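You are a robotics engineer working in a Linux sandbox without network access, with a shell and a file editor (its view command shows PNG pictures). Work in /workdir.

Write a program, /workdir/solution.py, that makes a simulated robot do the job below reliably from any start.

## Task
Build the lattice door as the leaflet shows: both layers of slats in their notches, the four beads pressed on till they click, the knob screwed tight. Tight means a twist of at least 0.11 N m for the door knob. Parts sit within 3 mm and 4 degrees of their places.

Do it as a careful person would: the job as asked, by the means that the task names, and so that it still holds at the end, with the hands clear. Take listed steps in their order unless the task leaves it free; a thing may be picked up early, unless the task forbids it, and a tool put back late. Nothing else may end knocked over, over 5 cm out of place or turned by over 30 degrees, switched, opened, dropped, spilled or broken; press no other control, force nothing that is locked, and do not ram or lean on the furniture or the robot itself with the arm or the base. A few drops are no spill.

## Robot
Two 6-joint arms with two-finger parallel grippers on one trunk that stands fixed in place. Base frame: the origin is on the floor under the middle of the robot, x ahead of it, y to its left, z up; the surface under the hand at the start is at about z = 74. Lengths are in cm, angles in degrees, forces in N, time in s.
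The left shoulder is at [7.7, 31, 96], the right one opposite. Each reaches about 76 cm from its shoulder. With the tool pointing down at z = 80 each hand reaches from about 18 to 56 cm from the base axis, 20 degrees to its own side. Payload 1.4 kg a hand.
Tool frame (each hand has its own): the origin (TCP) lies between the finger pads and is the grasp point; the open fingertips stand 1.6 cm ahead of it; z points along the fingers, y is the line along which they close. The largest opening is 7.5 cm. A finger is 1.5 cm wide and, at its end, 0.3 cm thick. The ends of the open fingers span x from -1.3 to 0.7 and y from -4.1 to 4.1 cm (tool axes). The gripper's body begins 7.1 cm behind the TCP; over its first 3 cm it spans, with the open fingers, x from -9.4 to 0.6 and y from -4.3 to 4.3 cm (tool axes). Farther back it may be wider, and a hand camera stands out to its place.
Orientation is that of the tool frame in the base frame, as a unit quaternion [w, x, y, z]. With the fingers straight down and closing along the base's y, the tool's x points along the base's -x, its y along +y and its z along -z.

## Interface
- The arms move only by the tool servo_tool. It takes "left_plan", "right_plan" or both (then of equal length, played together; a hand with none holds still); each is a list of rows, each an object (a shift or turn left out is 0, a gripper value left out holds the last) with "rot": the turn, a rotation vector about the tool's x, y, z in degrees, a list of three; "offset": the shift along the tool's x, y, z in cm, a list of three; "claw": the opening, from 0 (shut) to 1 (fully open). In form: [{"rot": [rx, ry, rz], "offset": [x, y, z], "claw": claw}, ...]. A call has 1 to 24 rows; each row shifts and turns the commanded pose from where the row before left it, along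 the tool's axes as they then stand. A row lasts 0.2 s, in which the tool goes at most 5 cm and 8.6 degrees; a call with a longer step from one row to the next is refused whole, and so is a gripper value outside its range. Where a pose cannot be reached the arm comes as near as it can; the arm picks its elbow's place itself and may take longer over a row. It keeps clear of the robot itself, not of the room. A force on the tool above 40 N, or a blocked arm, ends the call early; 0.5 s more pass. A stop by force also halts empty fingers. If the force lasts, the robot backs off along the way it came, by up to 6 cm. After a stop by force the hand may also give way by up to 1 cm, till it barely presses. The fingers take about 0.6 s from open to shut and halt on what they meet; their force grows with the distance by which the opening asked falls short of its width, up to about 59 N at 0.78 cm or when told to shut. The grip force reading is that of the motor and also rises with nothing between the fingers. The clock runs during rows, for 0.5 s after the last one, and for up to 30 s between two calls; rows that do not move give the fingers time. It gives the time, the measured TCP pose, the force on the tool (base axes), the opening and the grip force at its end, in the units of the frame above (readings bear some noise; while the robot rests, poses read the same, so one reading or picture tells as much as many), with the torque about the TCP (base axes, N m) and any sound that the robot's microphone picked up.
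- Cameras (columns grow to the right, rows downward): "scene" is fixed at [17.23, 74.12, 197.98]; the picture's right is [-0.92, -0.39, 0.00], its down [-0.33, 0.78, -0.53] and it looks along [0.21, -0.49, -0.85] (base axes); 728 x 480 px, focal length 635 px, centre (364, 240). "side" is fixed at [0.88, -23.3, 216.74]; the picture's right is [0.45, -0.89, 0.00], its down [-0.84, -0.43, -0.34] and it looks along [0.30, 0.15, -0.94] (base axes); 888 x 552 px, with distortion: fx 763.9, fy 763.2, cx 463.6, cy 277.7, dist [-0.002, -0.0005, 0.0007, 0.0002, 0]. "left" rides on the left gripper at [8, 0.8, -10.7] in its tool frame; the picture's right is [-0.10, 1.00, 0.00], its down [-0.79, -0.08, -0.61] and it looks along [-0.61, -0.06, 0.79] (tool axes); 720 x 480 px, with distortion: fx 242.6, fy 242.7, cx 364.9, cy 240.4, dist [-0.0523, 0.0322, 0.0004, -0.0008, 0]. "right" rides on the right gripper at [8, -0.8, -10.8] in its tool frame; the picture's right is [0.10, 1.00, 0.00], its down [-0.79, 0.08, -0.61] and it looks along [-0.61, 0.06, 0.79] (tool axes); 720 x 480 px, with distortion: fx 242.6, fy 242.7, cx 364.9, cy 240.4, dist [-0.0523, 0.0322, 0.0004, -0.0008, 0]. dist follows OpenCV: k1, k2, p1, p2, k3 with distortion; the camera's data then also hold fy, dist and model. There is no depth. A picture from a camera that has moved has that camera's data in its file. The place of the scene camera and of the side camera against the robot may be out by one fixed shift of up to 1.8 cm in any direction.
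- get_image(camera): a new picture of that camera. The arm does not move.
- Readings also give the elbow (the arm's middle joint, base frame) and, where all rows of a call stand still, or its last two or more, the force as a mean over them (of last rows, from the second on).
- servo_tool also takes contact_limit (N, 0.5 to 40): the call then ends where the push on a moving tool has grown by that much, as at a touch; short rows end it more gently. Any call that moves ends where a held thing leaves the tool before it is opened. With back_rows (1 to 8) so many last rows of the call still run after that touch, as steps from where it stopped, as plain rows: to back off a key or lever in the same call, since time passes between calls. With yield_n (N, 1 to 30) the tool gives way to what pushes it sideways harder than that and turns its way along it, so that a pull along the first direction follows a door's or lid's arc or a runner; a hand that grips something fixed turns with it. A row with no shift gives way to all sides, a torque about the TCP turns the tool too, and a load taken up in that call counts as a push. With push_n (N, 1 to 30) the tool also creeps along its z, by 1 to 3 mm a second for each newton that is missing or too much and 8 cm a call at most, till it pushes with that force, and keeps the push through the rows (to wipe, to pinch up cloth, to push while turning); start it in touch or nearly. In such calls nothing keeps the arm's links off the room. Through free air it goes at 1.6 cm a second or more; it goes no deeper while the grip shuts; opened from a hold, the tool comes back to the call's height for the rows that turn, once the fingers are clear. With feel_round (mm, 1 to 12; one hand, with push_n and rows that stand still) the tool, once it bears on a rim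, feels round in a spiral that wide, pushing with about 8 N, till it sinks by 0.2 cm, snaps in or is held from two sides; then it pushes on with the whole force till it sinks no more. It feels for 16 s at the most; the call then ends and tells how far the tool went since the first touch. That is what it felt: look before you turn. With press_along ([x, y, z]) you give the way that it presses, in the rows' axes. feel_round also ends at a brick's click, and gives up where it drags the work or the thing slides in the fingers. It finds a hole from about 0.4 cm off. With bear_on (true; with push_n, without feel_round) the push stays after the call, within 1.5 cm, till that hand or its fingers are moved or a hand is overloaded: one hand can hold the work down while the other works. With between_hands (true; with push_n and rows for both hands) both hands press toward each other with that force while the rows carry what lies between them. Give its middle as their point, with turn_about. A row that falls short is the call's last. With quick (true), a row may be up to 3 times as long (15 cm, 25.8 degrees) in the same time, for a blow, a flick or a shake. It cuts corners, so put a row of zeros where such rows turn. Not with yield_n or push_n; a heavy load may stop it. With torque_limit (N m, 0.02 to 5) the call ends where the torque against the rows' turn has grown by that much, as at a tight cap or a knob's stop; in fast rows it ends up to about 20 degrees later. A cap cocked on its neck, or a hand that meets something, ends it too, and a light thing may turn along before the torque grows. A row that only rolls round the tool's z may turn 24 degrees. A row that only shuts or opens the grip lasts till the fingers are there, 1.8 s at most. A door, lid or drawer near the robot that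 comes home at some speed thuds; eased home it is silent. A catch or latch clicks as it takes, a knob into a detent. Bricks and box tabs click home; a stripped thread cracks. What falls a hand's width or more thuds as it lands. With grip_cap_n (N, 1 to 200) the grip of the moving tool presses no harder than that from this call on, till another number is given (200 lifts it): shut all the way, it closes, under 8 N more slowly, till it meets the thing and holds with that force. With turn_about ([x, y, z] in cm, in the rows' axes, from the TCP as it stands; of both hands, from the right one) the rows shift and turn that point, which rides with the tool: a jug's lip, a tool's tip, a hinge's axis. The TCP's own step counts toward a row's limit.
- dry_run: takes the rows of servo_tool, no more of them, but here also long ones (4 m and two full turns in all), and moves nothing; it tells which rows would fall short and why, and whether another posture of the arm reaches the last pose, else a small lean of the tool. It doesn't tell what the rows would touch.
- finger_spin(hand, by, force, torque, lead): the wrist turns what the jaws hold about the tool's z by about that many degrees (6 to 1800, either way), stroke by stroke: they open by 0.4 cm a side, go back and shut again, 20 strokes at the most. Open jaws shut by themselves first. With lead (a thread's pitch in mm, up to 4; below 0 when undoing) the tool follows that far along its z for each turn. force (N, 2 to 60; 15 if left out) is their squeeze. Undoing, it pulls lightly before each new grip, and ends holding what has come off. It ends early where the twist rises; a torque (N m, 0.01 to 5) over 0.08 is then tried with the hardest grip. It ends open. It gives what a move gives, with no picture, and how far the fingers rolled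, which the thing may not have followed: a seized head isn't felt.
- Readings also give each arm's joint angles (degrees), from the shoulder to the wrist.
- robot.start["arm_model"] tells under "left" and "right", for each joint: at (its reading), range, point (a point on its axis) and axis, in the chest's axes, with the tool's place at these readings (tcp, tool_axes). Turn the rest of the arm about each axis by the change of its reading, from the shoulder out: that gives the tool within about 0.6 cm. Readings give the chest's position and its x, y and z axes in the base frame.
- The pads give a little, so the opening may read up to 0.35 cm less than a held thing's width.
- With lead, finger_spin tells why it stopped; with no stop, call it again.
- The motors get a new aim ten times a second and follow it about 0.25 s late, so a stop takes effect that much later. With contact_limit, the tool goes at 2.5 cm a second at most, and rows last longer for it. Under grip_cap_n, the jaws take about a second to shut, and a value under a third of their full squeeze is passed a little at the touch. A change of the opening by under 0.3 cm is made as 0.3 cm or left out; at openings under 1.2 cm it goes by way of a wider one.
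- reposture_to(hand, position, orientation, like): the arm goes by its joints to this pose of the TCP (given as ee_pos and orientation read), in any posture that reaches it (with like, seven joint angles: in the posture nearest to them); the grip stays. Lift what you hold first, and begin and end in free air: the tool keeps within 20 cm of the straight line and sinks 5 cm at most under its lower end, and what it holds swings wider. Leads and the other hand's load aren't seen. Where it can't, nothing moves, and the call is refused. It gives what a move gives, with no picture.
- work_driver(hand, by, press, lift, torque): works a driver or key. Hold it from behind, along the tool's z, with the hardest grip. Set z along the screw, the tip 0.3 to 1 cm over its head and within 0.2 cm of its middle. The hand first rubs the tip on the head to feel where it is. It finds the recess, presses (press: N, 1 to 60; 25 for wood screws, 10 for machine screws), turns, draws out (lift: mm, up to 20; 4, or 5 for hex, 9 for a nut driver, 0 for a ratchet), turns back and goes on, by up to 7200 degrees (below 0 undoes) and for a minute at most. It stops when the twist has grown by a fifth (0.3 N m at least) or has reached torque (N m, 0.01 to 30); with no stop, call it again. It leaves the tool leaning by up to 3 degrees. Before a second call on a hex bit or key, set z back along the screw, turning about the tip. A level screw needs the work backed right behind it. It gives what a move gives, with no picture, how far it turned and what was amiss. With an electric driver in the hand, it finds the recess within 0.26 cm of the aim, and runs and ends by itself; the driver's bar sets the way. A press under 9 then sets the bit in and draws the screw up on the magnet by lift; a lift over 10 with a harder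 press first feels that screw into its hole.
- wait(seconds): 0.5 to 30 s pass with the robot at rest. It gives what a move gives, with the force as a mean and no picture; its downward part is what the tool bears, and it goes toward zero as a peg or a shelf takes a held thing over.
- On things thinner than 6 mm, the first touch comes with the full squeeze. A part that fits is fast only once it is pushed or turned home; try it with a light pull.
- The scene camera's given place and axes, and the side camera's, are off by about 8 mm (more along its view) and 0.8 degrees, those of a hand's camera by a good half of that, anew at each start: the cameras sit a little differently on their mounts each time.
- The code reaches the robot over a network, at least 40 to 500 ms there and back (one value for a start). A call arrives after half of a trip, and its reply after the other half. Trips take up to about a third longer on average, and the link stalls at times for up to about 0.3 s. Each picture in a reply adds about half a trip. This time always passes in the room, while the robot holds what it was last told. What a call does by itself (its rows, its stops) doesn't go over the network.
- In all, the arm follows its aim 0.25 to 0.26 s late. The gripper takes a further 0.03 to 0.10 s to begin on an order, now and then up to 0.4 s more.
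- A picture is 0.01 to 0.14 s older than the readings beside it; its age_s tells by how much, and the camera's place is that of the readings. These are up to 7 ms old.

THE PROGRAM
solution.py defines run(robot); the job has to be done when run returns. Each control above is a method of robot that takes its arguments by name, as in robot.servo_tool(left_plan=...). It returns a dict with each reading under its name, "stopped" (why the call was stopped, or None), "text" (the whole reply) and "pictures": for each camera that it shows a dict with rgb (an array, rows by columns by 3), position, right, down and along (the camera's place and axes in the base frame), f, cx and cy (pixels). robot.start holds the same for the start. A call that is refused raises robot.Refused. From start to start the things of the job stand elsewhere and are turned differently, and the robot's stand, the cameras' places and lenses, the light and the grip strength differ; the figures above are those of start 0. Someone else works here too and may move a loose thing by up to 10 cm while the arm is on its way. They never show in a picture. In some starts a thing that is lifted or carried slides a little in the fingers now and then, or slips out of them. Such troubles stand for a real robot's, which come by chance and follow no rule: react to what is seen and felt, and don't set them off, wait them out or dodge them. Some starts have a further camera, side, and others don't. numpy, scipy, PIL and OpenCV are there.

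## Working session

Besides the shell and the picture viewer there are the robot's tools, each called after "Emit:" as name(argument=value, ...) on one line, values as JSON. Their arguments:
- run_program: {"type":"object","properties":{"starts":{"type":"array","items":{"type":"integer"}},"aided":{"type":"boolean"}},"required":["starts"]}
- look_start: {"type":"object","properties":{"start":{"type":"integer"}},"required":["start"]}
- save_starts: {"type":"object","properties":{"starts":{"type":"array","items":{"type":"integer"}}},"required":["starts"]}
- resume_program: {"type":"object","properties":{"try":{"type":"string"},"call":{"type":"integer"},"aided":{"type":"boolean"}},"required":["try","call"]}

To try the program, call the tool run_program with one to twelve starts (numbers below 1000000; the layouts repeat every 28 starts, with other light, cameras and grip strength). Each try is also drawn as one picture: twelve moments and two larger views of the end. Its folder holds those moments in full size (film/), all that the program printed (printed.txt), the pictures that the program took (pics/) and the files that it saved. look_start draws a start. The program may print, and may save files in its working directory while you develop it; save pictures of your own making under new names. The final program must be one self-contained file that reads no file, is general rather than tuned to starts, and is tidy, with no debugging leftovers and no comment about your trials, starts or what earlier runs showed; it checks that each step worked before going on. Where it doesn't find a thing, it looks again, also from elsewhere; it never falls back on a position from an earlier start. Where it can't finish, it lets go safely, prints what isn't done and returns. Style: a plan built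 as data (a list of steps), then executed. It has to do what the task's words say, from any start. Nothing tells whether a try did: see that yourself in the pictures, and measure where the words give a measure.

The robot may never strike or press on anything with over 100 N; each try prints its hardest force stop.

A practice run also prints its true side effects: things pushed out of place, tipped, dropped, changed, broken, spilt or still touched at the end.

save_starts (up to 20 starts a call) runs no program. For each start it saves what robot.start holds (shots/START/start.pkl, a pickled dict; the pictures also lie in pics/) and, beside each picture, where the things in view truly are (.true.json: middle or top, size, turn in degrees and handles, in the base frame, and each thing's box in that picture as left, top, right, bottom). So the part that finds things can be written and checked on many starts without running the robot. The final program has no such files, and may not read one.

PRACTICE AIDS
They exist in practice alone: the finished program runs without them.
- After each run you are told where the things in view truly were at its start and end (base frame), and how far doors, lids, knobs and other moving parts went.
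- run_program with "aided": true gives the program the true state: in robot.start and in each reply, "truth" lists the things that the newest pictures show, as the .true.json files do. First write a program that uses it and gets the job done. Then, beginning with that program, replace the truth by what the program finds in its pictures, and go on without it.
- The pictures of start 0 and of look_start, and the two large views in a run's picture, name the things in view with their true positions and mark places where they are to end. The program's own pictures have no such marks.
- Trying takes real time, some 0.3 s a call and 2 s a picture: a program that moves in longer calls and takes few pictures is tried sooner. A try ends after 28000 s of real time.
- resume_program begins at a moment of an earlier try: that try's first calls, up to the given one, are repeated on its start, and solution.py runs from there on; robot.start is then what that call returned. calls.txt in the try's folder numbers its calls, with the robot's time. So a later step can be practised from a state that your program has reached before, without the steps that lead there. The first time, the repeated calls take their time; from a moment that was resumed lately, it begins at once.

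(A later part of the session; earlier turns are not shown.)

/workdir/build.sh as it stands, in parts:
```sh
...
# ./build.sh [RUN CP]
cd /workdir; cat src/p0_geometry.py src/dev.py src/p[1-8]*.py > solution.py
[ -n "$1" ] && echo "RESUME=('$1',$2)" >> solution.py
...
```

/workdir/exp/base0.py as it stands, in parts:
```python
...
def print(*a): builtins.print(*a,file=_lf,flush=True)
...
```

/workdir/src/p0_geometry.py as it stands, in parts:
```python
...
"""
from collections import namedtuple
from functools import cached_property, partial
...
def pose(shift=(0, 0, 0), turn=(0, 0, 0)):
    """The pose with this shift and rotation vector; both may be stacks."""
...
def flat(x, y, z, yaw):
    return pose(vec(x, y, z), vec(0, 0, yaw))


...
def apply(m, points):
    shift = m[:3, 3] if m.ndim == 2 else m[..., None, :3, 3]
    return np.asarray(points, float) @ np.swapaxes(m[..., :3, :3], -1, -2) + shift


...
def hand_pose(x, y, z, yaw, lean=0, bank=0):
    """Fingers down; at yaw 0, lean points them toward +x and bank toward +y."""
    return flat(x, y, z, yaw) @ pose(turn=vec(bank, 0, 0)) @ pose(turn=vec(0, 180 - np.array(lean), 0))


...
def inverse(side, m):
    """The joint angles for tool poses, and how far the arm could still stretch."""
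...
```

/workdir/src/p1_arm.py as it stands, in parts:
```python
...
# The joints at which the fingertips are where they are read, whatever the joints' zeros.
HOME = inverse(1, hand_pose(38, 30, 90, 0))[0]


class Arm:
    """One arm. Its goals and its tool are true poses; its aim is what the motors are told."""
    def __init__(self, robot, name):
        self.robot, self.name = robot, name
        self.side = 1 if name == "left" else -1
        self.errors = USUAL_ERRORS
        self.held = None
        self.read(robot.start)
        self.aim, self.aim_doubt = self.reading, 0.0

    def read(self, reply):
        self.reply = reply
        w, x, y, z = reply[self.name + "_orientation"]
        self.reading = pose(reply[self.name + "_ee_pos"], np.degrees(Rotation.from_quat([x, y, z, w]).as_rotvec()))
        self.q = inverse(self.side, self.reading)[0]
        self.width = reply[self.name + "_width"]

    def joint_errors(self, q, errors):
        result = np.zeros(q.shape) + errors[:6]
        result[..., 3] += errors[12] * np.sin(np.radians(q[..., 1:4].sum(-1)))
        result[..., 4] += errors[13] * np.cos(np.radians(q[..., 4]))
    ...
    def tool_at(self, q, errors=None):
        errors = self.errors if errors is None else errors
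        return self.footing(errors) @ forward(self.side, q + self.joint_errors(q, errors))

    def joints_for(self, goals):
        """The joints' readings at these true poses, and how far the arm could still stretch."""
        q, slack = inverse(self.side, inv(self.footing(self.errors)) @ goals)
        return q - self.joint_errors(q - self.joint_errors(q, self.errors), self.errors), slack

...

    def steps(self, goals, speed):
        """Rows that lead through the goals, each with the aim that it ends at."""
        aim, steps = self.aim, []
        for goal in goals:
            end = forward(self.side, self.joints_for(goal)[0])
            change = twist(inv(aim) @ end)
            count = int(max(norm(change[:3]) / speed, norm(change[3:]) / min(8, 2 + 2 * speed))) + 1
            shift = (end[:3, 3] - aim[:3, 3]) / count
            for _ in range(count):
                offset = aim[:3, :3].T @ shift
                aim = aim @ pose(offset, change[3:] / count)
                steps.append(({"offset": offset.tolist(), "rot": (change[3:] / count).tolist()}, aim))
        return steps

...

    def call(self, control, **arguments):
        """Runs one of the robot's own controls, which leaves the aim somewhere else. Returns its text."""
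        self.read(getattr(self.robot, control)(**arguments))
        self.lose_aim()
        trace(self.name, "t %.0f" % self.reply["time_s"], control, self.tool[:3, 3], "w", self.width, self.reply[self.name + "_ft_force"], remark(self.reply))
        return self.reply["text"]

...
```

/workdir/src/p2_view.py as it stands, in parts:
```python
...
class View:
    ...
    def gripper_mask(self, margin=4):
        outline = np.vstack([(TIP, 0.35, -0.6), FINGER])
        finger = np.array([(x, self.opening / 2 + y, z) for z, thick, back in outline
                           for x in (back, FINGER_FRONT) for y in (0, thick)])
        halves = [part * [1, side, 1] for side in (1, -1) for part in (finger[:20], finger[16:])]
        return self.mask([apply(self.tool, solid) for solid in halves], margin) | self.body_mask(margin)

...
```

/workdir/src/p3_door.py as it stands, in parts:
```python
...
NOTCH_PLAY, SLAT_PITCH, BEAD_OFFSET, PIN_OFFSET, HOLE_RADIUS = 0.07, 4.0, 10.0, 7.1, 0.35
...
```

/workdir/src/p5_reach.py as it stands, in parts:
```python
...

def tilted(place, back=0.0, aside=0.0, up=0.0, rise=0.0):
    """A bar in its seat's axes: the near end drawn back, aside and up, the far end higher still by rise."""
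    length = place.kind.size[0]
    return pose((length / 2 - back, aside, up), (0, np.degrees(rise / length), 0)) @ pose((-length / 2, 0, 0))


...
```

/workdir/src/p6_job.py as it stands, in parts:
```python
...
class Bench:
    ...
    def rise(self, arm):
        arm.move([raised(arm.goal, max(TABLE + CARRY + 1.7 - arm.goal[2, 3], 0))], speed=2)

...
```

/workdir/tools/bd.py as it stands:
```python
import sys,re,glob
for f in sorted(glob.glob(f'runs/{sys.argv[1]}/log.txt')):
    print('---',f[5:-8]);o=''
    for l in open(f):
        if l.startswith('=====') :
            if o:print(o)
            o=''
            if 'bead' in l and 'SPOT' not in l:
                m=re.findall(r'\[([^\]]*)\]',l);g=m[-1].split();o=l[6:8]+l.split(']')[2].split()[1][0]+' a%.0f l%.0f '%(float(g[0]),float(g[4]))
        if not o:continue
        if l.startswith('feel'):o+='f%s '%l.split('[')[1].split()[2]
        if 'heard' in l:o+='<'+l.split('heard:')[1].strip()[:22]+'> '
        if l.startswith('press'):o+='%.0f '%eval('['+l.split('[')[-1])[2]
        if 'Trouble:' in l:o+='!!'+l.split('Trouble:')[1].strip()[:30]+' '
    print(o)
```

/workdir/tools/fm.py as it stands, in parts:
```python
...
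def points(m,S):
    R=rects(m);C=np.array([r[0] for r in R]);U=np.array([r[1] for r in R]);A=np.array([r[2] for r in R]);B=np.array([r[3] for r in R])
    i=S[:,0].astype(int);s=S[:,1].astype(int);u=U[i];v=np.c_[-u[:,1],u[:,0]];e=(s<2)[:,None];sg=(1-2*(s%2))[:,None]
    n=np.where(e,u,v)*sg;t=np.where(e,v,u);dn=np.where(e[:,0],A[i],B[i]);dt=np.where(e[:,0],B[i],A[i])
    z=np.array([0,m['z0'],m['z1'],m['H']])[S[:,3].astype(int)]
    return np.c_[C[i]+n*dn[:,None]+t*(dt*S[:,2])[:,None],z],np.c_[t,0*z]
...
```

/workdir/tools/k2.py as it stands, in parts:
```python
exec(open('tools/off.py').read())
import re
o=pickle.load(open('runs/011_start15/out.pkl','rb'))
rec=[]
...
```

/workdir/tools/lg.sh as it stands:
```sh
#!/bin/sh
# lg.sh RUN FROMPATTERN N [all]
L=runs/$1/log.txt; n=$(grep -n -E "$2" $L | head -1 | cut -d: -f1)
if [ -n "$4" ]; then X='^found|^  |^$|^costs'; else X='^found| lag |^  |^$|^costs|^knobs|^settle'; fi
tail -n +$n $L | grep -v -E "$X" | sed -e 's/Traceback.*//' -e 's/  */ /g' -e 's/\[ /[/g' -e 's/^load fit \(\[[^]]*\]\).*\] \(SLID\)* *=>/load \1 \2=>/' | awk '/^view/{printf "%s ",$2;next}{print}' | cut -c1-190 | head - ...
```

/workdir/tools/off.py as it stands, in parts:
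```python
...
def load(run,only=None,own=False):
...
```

View /workdir/start0/pics/000_scene.png

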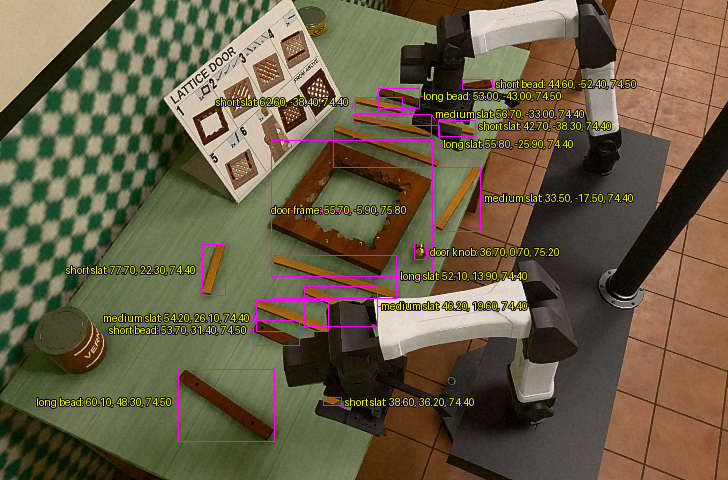

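```bash
cd /workdir; python3 tools/bd.py '026_*' | cut -c1-260 | head -50; cat tools/off.py; cat tools/chk.py
```

```text
--- 026_start1
lol a5 l20 f0.98 f0.78 f0.74 f0.73 f1.36 f1.03 f0.78 f0.12 5 8 11 14 17 20 <snap> 23 
lor a4 l10 !!stopped in row 7 (right hand): 
lor a4 l10 f0.63 f0.21 11 16 <snap> 22 27 
shl a2 l10 f0.65 f0.09 11 <snap> 16 22 28 
shr a2 l10 f0.62 f0.07 10 14 18 21 27 <snap> 31 

--- 026_start12

--- 026_start14
lor a5 l30 f0.97 f0.76 f0.7 f0.71 f1.43 f0.98 f0.77 f0.71 f0.75 f1.94 f0.99 f0.8 f0.71 f0.73 f1.99 f1.06 f0.78 f0.56 f0.11 f1.86 f0.96 f0.8 f0.17 5 8 11 14 17 20 <snap> 23 25 
lol a4 l10 f0.58 f0.12 9 15 <snap> 20 25 
shl a2 l10 f0.93 f0.88 f0.84 f0.82 f1.43 f1.07 f0.84 f0.83 f0.79 f1.43 f0.9 f0.85 f0.8 f0.81 f1.63 f0.99 f0.85 f0.79 f0.8 f1.43 f1.24 f0.84 f0.77 f0.76 f1.56 f0.89 f0.85 f0.73 f0.73 f1.71 f0.95 f0.77 f0.75 f0.74 f1.24 f0.94 f0.74 f0.72 f0.7 f1.73 f1.14 f0.74 f
shl a2 l10 f0.81 f0.76 f0.72 f0.72 f1.39 f1.04 f0.79 f0.73 f0.72 f1.75 f0.84 f0.78 f0.74 f0.73 f1.67 f0.8 f0.78 f0.71 f0.73 f1.36 f1.13 f0.77 f0.7 f0.7 f1.71 f0.81 f0.76 f0.7 f0.72 f1.61 f0.99 f0.72 f0.73 f0.74 f1.74 f0.92 f0.73 f0.7 f0.69 f1.4 f0.99 f0.74 f0.
shl a2 l10 f0.86 f0.84 f0.78 f0.77 f1.35 f1.15 f0.81 f0.77 f0.76 f1.57 f0.83 f0.82 f0.77 f0.76 f1.69 f0.85 f0.83 f0.75 f0.72 f1.47 f0.82 f0.72 f0.74 f0.73 f1.63 f0.89 f0.77 f0.72 f0.72 f1.47 f1.03 f0.73 f0.75 f0.75 f1.75 f0.99 f0.74 f0.7 f0.7 f1.64 f1.33 f0.79
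shl a2 l10 f0.85 f0.79 f0.79 f0.81 f1.66 f1.13 f0.91 f0.87 f0.91 f1.69 f1.06 f0.4 7 12 14 20 <snap> 24 
shr a2 l20 f0.87 f0.16 14 <snap> 21 26 

--- 026_start2
lor a4 l10 f0.58 f0.22 10 15 <snap> 19 25 
lol a5 l35 f0.55 f0.21 6 9 12 15 18 <snap> 19 22 25 !!the door frame is not where it !!no long bead is to be seen !!no long bead is to be seen !!no long bead is to be seen !!no long bead is to be seen !!no long bead is to be seen 
--- 026_start4
lol a5 l25 f0.58 f0.18 9 10 13 15 19 <snap> 22 25 
lor a4 l10 f0.57 f0.11 11 <snap> 19 22 30 
shl a2 l10 f0.41 f0.07 12 15 <snap> 19 24 
shr a2 l10 f0.54 f0.15 10 15 20 24 <snap> 29 

--- 026_start5

--- 026_start7
lor a5 l20 f0.94 f0.77 f0.08 5 9 12 16 19 21 24 <snap> 28 
lol a6 l40 !!stopped in row 6 (left hand):  
lol a6 l40 f1.07 f0.87 f1.01 f0.96 f1.72 f1.02 f0.84 f0.14 13 21 19 28 28 34 !!the long bead does not click 
lol a4 l10 f0.58 f0.21 9 14 18 23 27 <snap> 30 
shl a2 l10 f0.57 f0.15 7 11 15 18 <snap> 22 27 
shr a2 l35 f1.33 f0.78 f0. 17 !!stopped in row 5 (right hand): <snap | stops so far: 1> <pop | stops so far: 1,> <snap | stops so far: 1> !!the door frame is not to be se !!the door frame is not to be se !!the door frame is not to be se !!the door frame is not
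--- 026_start9
lol a4 l10 f0.68 f0.23 10 16 <snap> 21 25 
lor a5 l35 f1.03 f0.37 8 10 13 16 20 24 26 !!stopped in row 2 (right hand): 
lor a5 l25 f0.78 f0.2 6 10 12 16 19 22 <snap | stops so far: 1> 26 
shr a2 l10 f0.65 f0.07 11 16 21 27 31 !!the short bead does not click 
shr a2 l10 f0.69 f0.12 11 <snap | stops so far: 1> 16 22 27 
shl a5 l25 f0.77 f0.12 13 19 24 30 !!stopped in row 5 (left hand):  
shl a2 l10 f0.5 f0.07 8 12 17 21 27 <snap | stops so far: 2> 31 

import glob,pickle,json,sys,time
for f in sorted(glob.glob('/workdir/src/p*.py')): exec(compile(open(f).read(),f,'exec'))
np.set_printoptions(precision=2,suppress=True,linewidth=220)
def trace(*a):print(*[('%.2f'%x if isinstance(x,float) else x) for x in a])
def keep(v):pass
class FakeArm(Arm):
    def __init__(s,name):
        s.name=name;s.side=1 if name=='left' else -1;s.errors=USUAL_ERRORS;s.held=None
class U(pickle.Unpickler):
    def find_class(s,m,n):
        if m in('<run_path>','__main__'):return globals()[n]
        return super().find_class(m,n)
def load(run,only=None,own=False):
    arms={h:FakeArm(h) for h in('left','right')}
    files=sorted([f for f in glob.glob(run+'/pics/*.png') if not f.split('/')[-1].startswith('000')],key=lambda f:int(f.split('/')[-1].split('_')[0]))
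    n=sum(1 for l in open(run+'/log.txt') if l.startswith('view '));files=files[-n:]
    out=[];f=open(run+'/views.pkl','rb')
    for p in files:
        try:d=U(f).load()
        except EOFError:break
        if only and d['number'] not in only: continue
        v=View.__new__(View);v.__dict__.update(d);v.rgb=cv2.imread(p)[...,::-1].copy();v.file=p
        if own: v.arm=FakeArm(d['name']);v.arm.errors=d['errors']
        else: v.arm=arms[d['name']]
        out.append(v)
    return list(arms.values()),out
def things(n): return json.load(open(f'/workdir/shots/{n%28}/pics/000_scene.true.json'))['things']
def true_door(n):
    t=things(n)[0];return flat(*t['centre'][:2],74,t['yaw'])@pose((-.35,0,0))
def show(v,sc=2): return cv2.resize(v.rgb[...,::-1],None,fx=sc,fy=sc,interpolation=cv2.INTER_CUBIC)
def dots(im,v,P,col=(255,255,0),sc=2):
    Pc=apply(inv(v.camera),np.reshape(P,(-1,3)))
    for u in v.project(Pc[(Pc[:,2]>.4*norm(Pc,axis=1))]): cv2.circle(im,tuple(((u+.5)*sc*16-8).astype(int)),12,col,-1,cv2.LINE_AA,4)
    return im
def drawfit(im,v,f,sc=2):
    P=apply(f.pose,f.points);dots(im,v,P[f.matched],(255,255,0),sc);return dots(im,v,P[~f.matched],(255,0,255),sc)
import sys,re,glob
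for f in sorted(glob.glob(f'runs/{sys.argv[1]}_*/log.txt')):
    L=open(f).read().split('\n');out=[];view=0
    for i,l in enumerate(L):
        if l.startswith('view'):view=l.split()[1]
        if l.startswith('CHECK ['):
            t=next((x for x in L[i+1:i+4] if x.startswith('TRUTH')),None)
            if not t:continue
            name=t[6:t.index('[')].split();z=eval(t[t.index(' z ')+3:t.index('frame')]);floor={'lower':74.8,'upper':75.7}.get(name[0],76.6)
            ok=abs(z[0]-floor)<.15 and z[1]-z[0]<1.15
            h=eval(l[6:l.index(']')+1])
            out.append(f"{'' if ok else '**BAD'+str(z)}{name[0][0]}{name[1][0]}{view}:"+'/'.join(f'{int(b*100)}({a})' if a<20 else f'{int(b*100)}' for a,b in h))
    print(f[5:-8],' '.join(out))
```

```bash
cd /workdir; grep -h -o -E "heard[^|]*" runs/026_*/log.txt | sort | uniq -c | sort -rn | head; ls runs/026_start1/ | head -40; grep -E "CHECKPOINT" runs/026_start1/log.txt | tr '\n' ';'
```

```text
     18 heard: snap
      5 heard: snap 
      1 heard: pop 
calls.txt
cp_0.pkl
cp_1.pkl
cp_10.pkl
cp_11.pkl
cp_12.pkl
cp_13.pkl
cp_14.pkl
cp_15.pkl
cp_16.pkl
cp_17.pkl
cp_2.pkl
cp_3.pkl
cp_4.pkl
cp_5.pkl
cp_6.pkl
cp_7.pkl
cp_8.pkl
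cp_9.pkl
film
film.png
log.txt
pics
printed.txt
solution.py
views.pkl
CHECKPOINT 0 call 50 t 79.70;CHECKPOINT 1 call 95 t 160.00;CHECKPOINT 2 call 116 t 198.60;CHECKPOINT 3 call 172 t 285.90;CHECKPOINT 4 call 192 t 317.60;CHECKPOINT 5 call 214 t 357.70;CHECKPOINT 6 call 236 t 396.70;CHECKPOINT 7 call 256 t 426.80;CHECKPOINT 8 call 276 t 459.50;CHECKPOINT 9 call 296 t 493.40;CHECKPOINT 10 call 317 t 531.20;CHECKPOINT 11 call 338 t 566.40;CHECKPOINT 12 call 378 t 642.90;CHECKPOINT 13 call 444 t 743.40;CHECKPOINT 14 call 471 t 788.90;CHECKPOINT 15 call 500 t 835.00;CHECKPOINT 16 call 500 t 835.00;CHECKPOINT 17 call 662 t 1182.60;
```

```bash
cd /workdir; tools/lg.sh 026_start14 '===== short bead' 400 | grep -v '^feel 0.[1-4]\|^feel -0\|^feel 0.00 -\?0.[1-4]' | cut -c1-170 | head -70
```

```text
===== short bead [-10. 0.] short bead [35.1 49.48] 0.76 left [1.86 0. 1.72 -0. 10. -0. ]
103 bar fit 0.93 181 [0.06 0.03 -0. 0. -0.01 0.31]
104 load [0.83 0.94 0.01 0.01 0.36] => [0.01 0.01 0.36]
105 load [0.65 0.89 0. 0.01 0.21] => [0. 0.01 0.21]
door fit 0.75 731 [0.1 -0.04 0.04 -0.02 -0.12 -0.31]
feel 0.00 0.00 [0.06 0.04 0.93 0.41 3.66 0.18]
feel 0.00 0.00 [-0.08 -0.05 0.88 0.18 1.62 0.41]
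feel 0.00 0.00 [-0.23 0.2 0.84 1.01 0.7 -0.26]
feel 0.00 0.00 [-0.43 0.34 0.82 1.23 1.04 -0.28]
feel 0.00 0.00 [0.26 -0.15 1.43 0.21 -0.65 -0.09]
TROUBLE press on one short bead 
<run_path>.Trouble: the short bead does not find its place
106 107 108 109 110 111 112 113 114 115 116 117 door search 0.77 1065 [43.29 -2.79 73.89] -89.16
knob fit lying knob [-0.4 -0.1 338.51] contrast 1.63 [691, 1144, 1088, 1090, 1089, 1147, 1146]
===== short bead [-10. 0.] short bead [42.21 25.09] 0.75 left [1.86 0. 1.72 -0. 10. -0. ]
118 bar fit 0.98 181 [-0.05 -0.05 -0.01 0. -0.01 -0.15]
119 load [0.84 0.92 0. 0. 0.23] => [0. 0. 0.23]
120 load [0.6 0.75 0.02 -0. 0.03] => [0.02 -0. 0.03]
door fit 0.76 713 [-0.02 -0.13 0.04 -0. 0.03 -0.25]
feel 0.00 0.00 [0.05 0.05 0.81 0.34 3.65 0.05]
feel 0.00 0.00 [0.04 0.05 0.76 -0.39 1.72 -0.25]
feel 0.00 0.00 [-0.09 0.19 0.72 0.71 0.58 -0.38]
feel 0.00 0.00 [-0.11 0.2 0.72 0.83 0.81 -0.38]
feel 0.00 0.00 [0.22 -0.1 1.39 -0.07 -0.54 -0.2 ]
TROUBLE press on one short bead 
<run_path>.Trouble: the short bead does not find its place
121 122 123 124 125 126 127 128 129 130 131 132 door search 0.84 853 [43.08 -2.78 73.91] -89.34
knob fit lying knob [-0.4 -0.09 -20.92] contrast 1.64 [670, 1118, 1055, 1057, 1056, 1118, 1113]
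===== short bead [-10. 0.] short bead [42.18 25.11] 0.74 left [1.86 0. 1.72 -0. 10. -0. ]
133 bar fit 0.98 181 [-0.01 0.14 -0.01 0. -0.01 0.24]
134 load [0.86 0.89 0.03 -0.02 0.19] => [0.03 -0.02 0.19]
135 load [0.69 1. 0. 0. 0.09] => [0. 0. 0.09]
door fit 0.77 732 [-0.05 0.13 0.03 0.04 0.02 -0.02]
feel 0.00 0.00 [0.04 0.16 0.86 0.06 3.51 -0.4 ]
feel 0.00 0.00 [-0.08 0.07 0.84 -0.18 1.48 -0.29]
feel 0.00 0.00 [-0.11 0.28 0.78 0.81 0.33 -0.4 ]
feel 0.00 0.00 [-0.14 0.25 0.77 0.82 0.1 -0.29]
feel 0.00 0.00 [0.14 -0.02 1.35 0.04 -0.57 -0.1 ]
TROUBLE press on one short bead 
<run_path>.Trouble: the short bead does not find its place
136 137 138 139 140 141 142 143 144 145 146 147 door search 0.78 1068 [43.32 -2.8 73.89] -89.15
knob fit lying knob [-0.38 -0.08 -20.56] contrast 1.64 [684, 1153, 1098, 1101, 1102, 1152, 1152]
===== short bead [-10. 0.] short bead [42.59 25.93] 0.75 left [1.86 0. 1.72 -0. 10. -0. ]
148 bar fit 0.99 181 [-0.18 0.16 -0.01 0. -0.01 -0.1 ]
149 load [0.85 0.89 -0.01 -0. 0.31] => [-0.01 -0. 0.31]
150 load [0.76 0.86 0.01 0.01 0.14] => [0.01 0.01 0.14]
door fit 0.77 706 [-0.05 -0.16 0. -0.07 0.09 -0.22]
feel 0.00 0.00 [0.07 0.08 0.85 0.19 3.65 -0.02]
feel 0.00 0.00 [-0.02 0.01 0.79 -0.02 1.49 0.32]
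feel 0.00 0.00 [-0.12 0.27 0.79 1.16 0.46 -0.16]
feel 0.00 0.00 [-0.13 0.29 0.81 1.15 0.46 -0.28]
feel 0.00 0.00 [0.22 0.02 1.66 0.16 -0.44 0.04]
press 2 [6.97 -0.03 -0.07 -7.23 0.03 0.16] [-4.0, 3.3, 7.1]
press 3 [6.94 -0.07 -0.11 -7.26 -0. 0.12] [-5.1, 3.1, 11.5]
press 4 [6.95 -0.07 -0.18 -7.25 -0. 0.05] [-4.9, 2.8, 14.3]
press 5 [6.95 -0.15 -0.28 -7.25 -0.07 -0.08] [-6.4, 3.4, 20.5]
press 6 [6.99 -0.11 -0.3 -7.21 -0. -0.15] [-7.6, 4.2, 23.8]
151 door fit 0.79 409 [0.1 0.01 -0.03 0. 0.1 -0.14]
CHECK [(65, 0.85), (25, 0.84)] [-0.03 0.01 -0. -0.04 -0.01 -0.01]
TRUTH short bead [0.08 -0.05 0. ] yaw 0.00 tilt 0 z [76.6, 77.6] frame [43.2, -3.0, 75.8] -89.00
CHECKPOINT 14 call 974 t 2013.00
===== short bead [10. -0.] short bead [59.04 -44.33] 1.80 right [2.06 0. 1.72 -0. 20. -0. ]
152 bar fit 0.88 181 [-0.11 0.01 0.03 -0. 0.01 -0.94]
153 load [0.29 0.36 0.15 0.01 -0.06] SLID=> [0.15 -0.73 -9.91]
154 load [0.8 0.75 0.03 0. 0.1 ] => [0.03 0. 0.1 ]
door fit 0.77 791 [0.08 0.25 -0.05 0.04 0.25 0.13]
feel 0.00 0.00 [0.03 -0.15 0.87 0.13 3.41 -0.6 ]
feel 0.00 0.00 [0. -0.17 0.16 -0.01 1.4 -0.28]
press 2 [7.01 -0.16 -0.15 -7.19 -0.09 0.14] [-10.8, -3.8, 13.6]
press 3 [6.96 -0.08 -0.36 -7.24 -0.07 -0.1 ] [-12.1, -4.4, 20.9]
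```

```bash
cd /workdir; grep -H -E "TRUTH (long|short) bead" runs/02[3-6]_*/log.txt | sed -e 's/runs.//' -e 's/.log.txt:TRUTH//' | cut -c1-120; python3 - <<'E'
import json
T=json.load(open('shots/14/pics/000_scene.true.json'))
for t in T['things']:
    if 'bead' in t['name'] or 'frame' in t['name']: print({k:v for k,v in t.items() if k!='box'})
E
tools/lg.sh 026_start14 '===== short bead' 2000 all | grep '^feel' | head -65 | awk '{printf "%s%s",$0,(NR%5?" | ":"\n")}' | sed -e 's/feel //g' | cut -c1-260
```

```text
025_start11 long bead [-0.05  0.    0.  ] yaw 0.00 tilt 0 z [76.6, 77.6] frame [39.2, -6.1, 75.8] -90.00
025_start11 long bead [-0.15  0.    0.  ] yaw 1.00 tilt 0 z [76.6, 77.6] frame [39.2, -6.1, 75.8] -90.00
025_start11 short bead [0.   0.05 0.  ] yaw 1.00 tilt 0 z [76.6, 77.6] frame [39.2, -6.2, 75.8] -90.00
025_start11 short bead [0.   0.05 0.  ] yaw 1.00 tilt 0 z [76.6, 77.6] frame [39.3, -6.1, 75.8] -90.00
026_start1 long bead [-0.    0.02  0.  ] yaw 0.00 tilt 0 z [76.6, 77.6] frame [42.9, 1.9, 75.8] -88.00
026_start1 long bead [-0.1 -0.   0. ] yaw 0.00 tilt 0 z [76.6, 77.6] frame [42.9, 1.9, 75.8] -88.00
026_start1 short bead [-0.04 -0.04  0.  ] yaw 0.00 tilt 0 z [76.6, 77.6] frame [42.9, 1.9, 75.8] -88.00
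026_start1 short bead [-0.06  0.06  0.  ] yaw 0.00 tilt 0 z [76.6, 77.6] frame [42.9, 1.9, 75.8] -88.00
026_start14 long bead [0.12 0.01 0.  ] yaw 0.00 tilt 0 z [76.6, 77.6] frame [43.2, -3.0, 75.8] -89.00
026_start14 long bead [ 0.02 -0.01  0.1 ] yaw 0.00 tilt 0 z [76.6, 77.7] frame [43.2, -3.0, 75.8] -89.00
026_start14 short bead [ 0.08 -0.05  0.  ] yaw 0.00 tilt 0 z [76.6, 77.6] frame [43.2, -3.0, 75.8] -89.00
026_start14 short bead [0.07 0.05 0.  ] yaw 0.00 tilt 0 z [76.6, 77.6] frame [43.2, -3.0, 75.8] -89.00
026_start2 long bead [0.07 0.03 0.  ] yaw 0.00 tilt 0 z [76.6, 77.6] frame [45.8, 1.4, 75.8] 93.00
026_start4 long bead [-0.03  0.03  0.  ] yaw 0.00 tilt 0 z [76.6, 77.6] frame [42.8, 0.1, 75.8] -87.00
026_start4 long bead [-0.03 -0.    0.  ] yaw 0.00 tilt 0 z [76.6, 77.6] frame [42.8, 0.1, 75.8] -87.00
026_start4 short bead [ 0.04 -0.04  0.  ] yaw 0.00 tilt 0 z [76.6, 77.6] frame [42.8, 0.1, 75.8] -87.00
026_start4 short bead [-0.09  0.07  0.  ] yaw 0.00 tilt 0 z [76.6, 77.6] frame [42.8, 0.1, 75.8] -87.00
026_start7 long bead [0.05 0.   0.  ] yaw 0.00 tilt 0 z [76.6, 77.6] frame [43.2, -5.4, 75.8] -94.00
026_start7 long bead [-0.09 -0.02  0.  ] yaw 0.00 tilt 0 z [76.6, 77.6] frame [44.1, -6.7, 75.8] -96.00
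026_start7 short bead [-0.07 -0.1   0.  ] yaw 0.00 tilt 0 z [76.6, 77.6] frame [44.1, -6.7, 75.8] -96.00
026_start9 long bead [ 0.03 -0.    0.  ] yaw 0.00 tilt 0 z [76.6, 77.6] frame [42.3, -4.2, 75.8] 87.00
026_start9 long bead [0.03 0.03 0.  ] yaw 0.00 tilt 0 z [76.6, 77.6] frame [42.6, -3.9, 75.8] 87.00
026_start9 short bead [-0.04  0.06  0.  ] yaw 0.00 tilt 0 z [76.6, 77.6] frame [42.6, -3.9, 75.8] 87.00
026_start9 short bead [-0.   -0.04  0.  ] yaw 0.00 tilt 0 z [76.6, 77.6] frame [42.6, -3.9, 75.8] 87.00
{'name': 'door frame', 'centre': [44.1, -3.7, 75.8], 'size': [28.7, 28.0, 3.5], 'yaw': -88.0, 'tilt': 0, 'foot_top_z': [74.0, 77.5]}
{'name': 'long bead', 'centre': [43.0, 33.0, 74.5], 'size': [22.4, 2.4, 1.0], 'yaw': 0.0, 'tilt': 0, 'foot_top_z': [74.0, 75.0]}
{'name': 'short bead', 'centre': [35.0, 49.5, 74.5], 'size': [2.4, 17.5, 1.0], 'yaw': 62.0, 'tilt': 0, 'foot_top_z': [74.0, 75.0]}
{'name': 'long bead', 'centre': [63.8, -34.6, 74.5], 'size': [22.4, 2.4, 1.0], 'yaw': 171.0, 'tilt': 0, 'foot_top_z': [74.0, 75.0]}
{'name': 'short bead', 'centre': [58.7, -44.3, 74.5], 'size': [2.4, 17.5, 1.0], 'yaw': -84.0, 'tilt': 0, 'foot_top_z': [74.0, 75.0]}
0.00 0.00 [0.06 0.04 0.93 0.41 3.66 0.18] | 0.00 0.00 [-0.08 -0.05 0.88 0.18 1.62 0.41] | 0.00 0.00 [-0.23 0.2 0.84 1.01 0.7 -0.26] | 0.00 0.00 [-0.43 0.34 0.82 1.23 1.04 -0.28] | 0.00 0.00 [0.26 -0.15 1.43 0.21 -0.65 -0.09]
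0.00 0.20 [0.03 0.49 1.07 0.44 3.55 0.29] | 0.00 0.20 [-0.08 0.46 0.84 0.15 1.16 0.06] | 0.00 0.20 [-0.37 0.6 0.83 0.91 0.82 -0.25] | 0.00 0.20 [-0.57 0.6 0.79 1.11 1.5 -0.49] | 0.00 0.20 [0.15 0.16 1.43 -0.22 -0.65 -0.04]
-0.00 -0.20 [-0.01 -0.15 0.9 0.55 3.77 0.51] | -0.00 -0.20 [-0.09 -0.13 0.85 0.15 1.51 0.18] | -0.00 -0.20 [-0.49 -0.06 0.8 1.12 1.27 -0.15] | -0.00 -0.20 [-0.58 -0.03 0.81 1.11 1.61 -0.26] | -0.00 -0.20 [0.24 -0.43 1.63 -0.1 -0.42 0.18]
0.20 0.00 [0. 0.24 0.99 0.95 3.2 -0.11] | 0.20 0.00 [-0.13 0.2 0.85 0.25 0.94 0.05] | 0.20 0.00 [-0.46 0.41 0.79 1.11 0.81 -0.38] | 0.20 0.00 [-0.9 0.41 0.8 1.21 1.61 -0.5 ] | 0.20 0.00 [-0.04 -0.11 1.43 -0.02 -0.42 -0.18]
-0.20 0.00 [0.22 0.12 1.24 0.14 3.44 -0.26] | -0.20 0.00 [0.15 0.09 0.84 -0.01 1.05 -0.39] | -0.20 0.00 [-0.13 0.37 0.77 1.11 0.81 -0.38] | -0.20 0.00 [-0.11 0.34 0.76 0.89 0.82 -0.36] | -0.20 0.00 [0.39 -0.13 1.56 -0.14 -0.76 -0.28]
0.40 0.00 [-0.05 0.09 0.89 0.04 2.75 -0.03] | 0.40 0.00 [-0.2 0.05 0.85 -0.32 0.72 0.1 ] | 0.40 0.00 [-0.63 0.15 0.73 0.67 0.59 -0.11] | 0.40 0.00 [-0.97 0.34 0.73 0.78 1.38 -0.23] | 0.40 0.00 [-0.31 -0.15 1.71 -0.34 -0.19 0.09]
0.28 0.28 [-0.07 0.59 0.95 0.73 3.2 -0.09] | 0.28 0.28 [-0.15 0.56 0.77 0.26 1.51 -0.06] | 0.28 0.28 [-0.8 0.52 0.75 0.89 1.5 -0.35] | 0.28 0.28 [-0.83 0.51 0.74 1.08 1.84 -0.71] | 0.28 0.28 [-0.01 0.12 1.24 -0.23 -0.19 -0.15]
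0.00 0.40 [0.02 0.67 0.94 0.68 3.32 0.38] | 0.00 0.40 [-0.06 0.64 0.74 0.06 1.4 0.19] | 0.00 0.40 [-0.62 0.42 0.72 0.57 1.62 -0.21] | 0.00 0.40 [-0.18 0.71 0.7 0.8 0.82 -0.24] | 0.00 0.40 [0.17 0.34 1.73 -0.09 -0.08 0.07]
-0.28 0.28 [0.27 0.39 1.14 0.65 3.54 0.15] | -0.28 0.28 [0.22 0.34 0.74 0.05 1.39 0.07] | -0.28 0.28 [-0.16 0.61 0.69 1.25 1.15 -0.28] | -0.28 0.28 [-0.09 0.44 0.67 0.92 0.93 -0.13] | -0.28 0.28 [0.46 0.12 1.58 0.02 -0.42 0.05]
-0.40 0.00 [0.35 0.16 1.18 0.28 3.88 -0.15] | -0.40 0.00 [0.26 0.13 0.75 -0.12 1.39 -0.37] | -0.40 0.00 [-0.07 0.36 0.68 0.57 1.5 -0.32] | -0.40 0.00 [-0.15 0.37 0.67 0.65 1.16 -0.57] | -0.40 0.00 [0.54 -0.1 1.56 -0.26 -0.53 -0.38]
-0.28 -0.28 [0.26 -0.02 1.04 0.37 3.32 -0.17] | -0.28 -0.28 [0.18 -0.06 0.75 -0.01 1.16 -0.27] | -0.28 -0.28 [-0.15 0.17 0.66 0.89 0.93 -0.36] | -0.28 -0.28 [-0.17 0.22 0.65 1.1 0.93 -0.5 ] | -0.28 -0.28 [0.41 -0.15 1.32 -0.03 -0.54 -0.29]
-0.00 -0.40 [0. -0.07 0.73 0.48 3.32 -0.18] | -0.00 -0.40 [-0.09 -0.16 0.69 0.08 1.16 -0.4 ] | -0.00 -0.40 [-0.12 0.01 0.62 0.76 0.03 -0.36] | -0.00 -0.40 [-0.13 0.03 0.62 0.98 0.02 -0.38] | -0.00 -0.40 [0.33 -0.42 1.46 -0.14 -0.76 -0.17]
0.28 -0.28 [-0.02 -0.14 0.75 0.29 3.32 0.19] | 0.28 -0.28 [-0.1 -0.16 0.68 -0.08 1.39 0.2 ] | 0.28 -0.28 [-0.19 0. 0.61 0.89 0.14 -0.14] | 0.28 -0.28 [-0.18 0.05 0.61 0.91 0.14 -0.03] | 0.28 -0.28 [-0.08 -0.27 1.48 -0.23 -0.65 0.07]
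```

```bash
cd /workdir; cp -r src src_old2; python3 - <<'E'
import re
def sub(path, old, new, count=1):
    s=open(path).read(); assert old in s, (path, old[:60]); open(path,'w').write(s.replace(old,new,count))
p='src/p1_arm.py'
sub(p,'''HOME = inverse(1, hand_pose(38, 30, 90, 0))[0]
''','''HOME = inverse(1, hand_pose(38, 30, 90, 0))[0]
# N cm for each degree by which a joint trails its aim.
STIFFNESS = np.array([135] * 3 + [16.5] * 3)
''')
sub(p,'''        self.held = None
        self.read(robot.start)''','''        self.held, self.clicked = None, False
        self.read(robot.start)''')
sub(p,'''        self.width = reply[self.name + "_width"]
''','''        self.width = reply[self.name + "_width"]
        for line in reply["text"].splitlines():
            for sound in re.findall("snap|click|pop", line) if line.startswith("heard") else ():
                self.clicked = sound != "pop"
''')
sub(p,'''    def steps(self, goals, speed):''','''    def bearing(self, goal, points, forces):
        """The goal to aim at so that the soft arm, held up at this one, pushes with these forces at these points."""
        q, step = self.joints_for(goal)[0], 0.01
        moves = apply(self.tool_at(q + step * np.eye(6)) @ inv(self.tool_at(q)), points) - points
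        return self.tool_at(q + (moves * forces).sum((1, 2)) / np.radians(step) / STIFFNESS)

    def steps(self, goals, speed):''')
s=open(p).read(); s=s[:s.index('    def call(self')].rstrip()+'\n\n\n'; open(p,'w').write(s)
sub('src/p0_geometry.py','from collections import namedtuple','import re\nfrom collections import namedtuple')
p='src/p5_reach.py'
sub(p,'''def tilted(place, back=0.0, aside=0.0, up=0.0, rise=0.0):
    """A bar in its seat's axes: the near end drawn back, aside and up, the far end higher still by rise."""
    length = place.kind.size[0]
    return pose((length / 2 - back, aside, up), (0, np.degrees(rise / length), 0)) @ pose((-length / 2, 0, 0))
''','''def anchor(kind):
    """How far from its middle a part is held in its place: at its ends or by its pins."""
    return PIN_OFFSET if kind in BEADS else kind.size[0] / 2


def tilted(place, back=0.0, aside=0.0, up=0.0, rise=0.0, swing=0.0):
    """A bar in its seat's axes: the near end drawn back, aside and up, the far end higher still by rise
    and swung round the near one."""
    span = anchor(place.kind)
    return flat(span - back, aside, up, swing) @ pose(turn=(0, np.degrees(rise / span / 2), 0)) @ pose((-span, 0, 0))
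''')
E
grep -h -B3 -A3 "^heard" -r runs/026_start1/calls.txt | head; python3 - <<'E'
import pickle
d=pickle.load(open('/workdir/shots/1/start.pkl','rb'));print(d.keys());print(d['text'][:300])
E
grep -h -m3 "heard" runs/026_start7/log.txt | cut -c1-250; grep -h "pop" runs/026_start7/log.txt | cut -c1-300
```

```text
dict_keys(['stopped', 'text', 'time_s', 'left_ee_pos', 'left_orientation', 'left_ft_force', 'left_ft_torque', 'left_width', 'left_finger_force', 'left_joint angles', 'left_elbow', 'right_ee_pos', 'right_orientation', 'right_ft_force', 'right_ft_torque', 'right_width', 'right_finger_force', 'right_joint angles', 'right_elbow', 'chest position', 'chest axes', 'pictures', 'arm_model'])
time_s: 0.0
left_ee_pos: [36.12, 30.33, 96.36]
left_orientation: [0.006, 0.003, 1.0, 0.003]
left_ft_force: [1.5, -0.5, 0.2]
left_ft_torque: [-0.02, -0.03, 0.02]
left_width: 7.5
left_finger_force: 0.0
left_joint angles: [-0.3, 15.4, 0.0, 90.6, 73.3, 90.4, -0.8]
left_elbow: [15.01, 30.09, 121.38]
righ
right t 519 at [ 52.77 -10.04  78.13] lag [-0.13 -0.13  8.13] [-0.26 -0.36  0.47] w 2.27 heard: snap
left t 734 at [34.35 -1.18 77.97] lag [-0.18  0.02  6.58] [ 0.57  0.27 -0.15] w 2.30 heard: snap
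left t 776 at [43.3   3.75 78.15] lag [-0.02  0.03  5.81] [-0.21 -0.31  0.12] w 2.30 heard: snap
right t 832 at [ 38.58 -39.88  78.47] lag [0.18 0.03 1.57] [ 0.53 -0.07  0.12] w 2.27 heard: pop | stops so far: 1, the hardest at 40 N
```

```bash
cd /workdir; cat > tools/w1.py <<'E'
exec(open('tools/off.py').read())
arms,V=load('runs/026_start1',only=[30,31])
v=V[0]
for o in (0,2.9):
    v.opening=o;m=v.gripper_mask()
    print(v.name,o)
    for r in range(200,480,20):
        c=np.where(m[r])[0]
        if len(c):print('%.2f: %.2f %.2f'%((r-240)/243,(c.min()-365)/243,(c.max()-365)/243),end=' | ')
    print()
E
python3 tools/w1.py
```

```text
left 0
-0.08: -0.06 0.05 | 0.00: -0.09 0.09 | 0.08: -0.16 0.16 | 0.16: -0.21 0.23 | 0.25: -0.27 0.33 | 0.33: -0.35 0.63 | 0.41: -0.62 0.68 | 0.49: -0.67 0.73 | 0.58: -0.72 0.79 | 0.66: -0.77 0.84 | 0.74: -0.82 0.89 | 0.82: -0.88 0.95 | 0.91: -0.93 1.00 | 
left 2.9
-0.08: -0.16 0.17 | 0.00: -0.21 0.23 | 0.08: -0.28 0.31 | 0.16: -0.35 0.39 | 0.25: -0.41 0.51 | 0.33: -0.51 0.63 | 0.41: -0.62 0.68 | 0.49: -0.67 0.73 | 0.58: -0.72 0.79 | 0.66: -0.77 0.84 | 0.74: -0.82 0.89 | 0.82: -0.88 0.95 | 0.91: -0.93 1.00 | 
```

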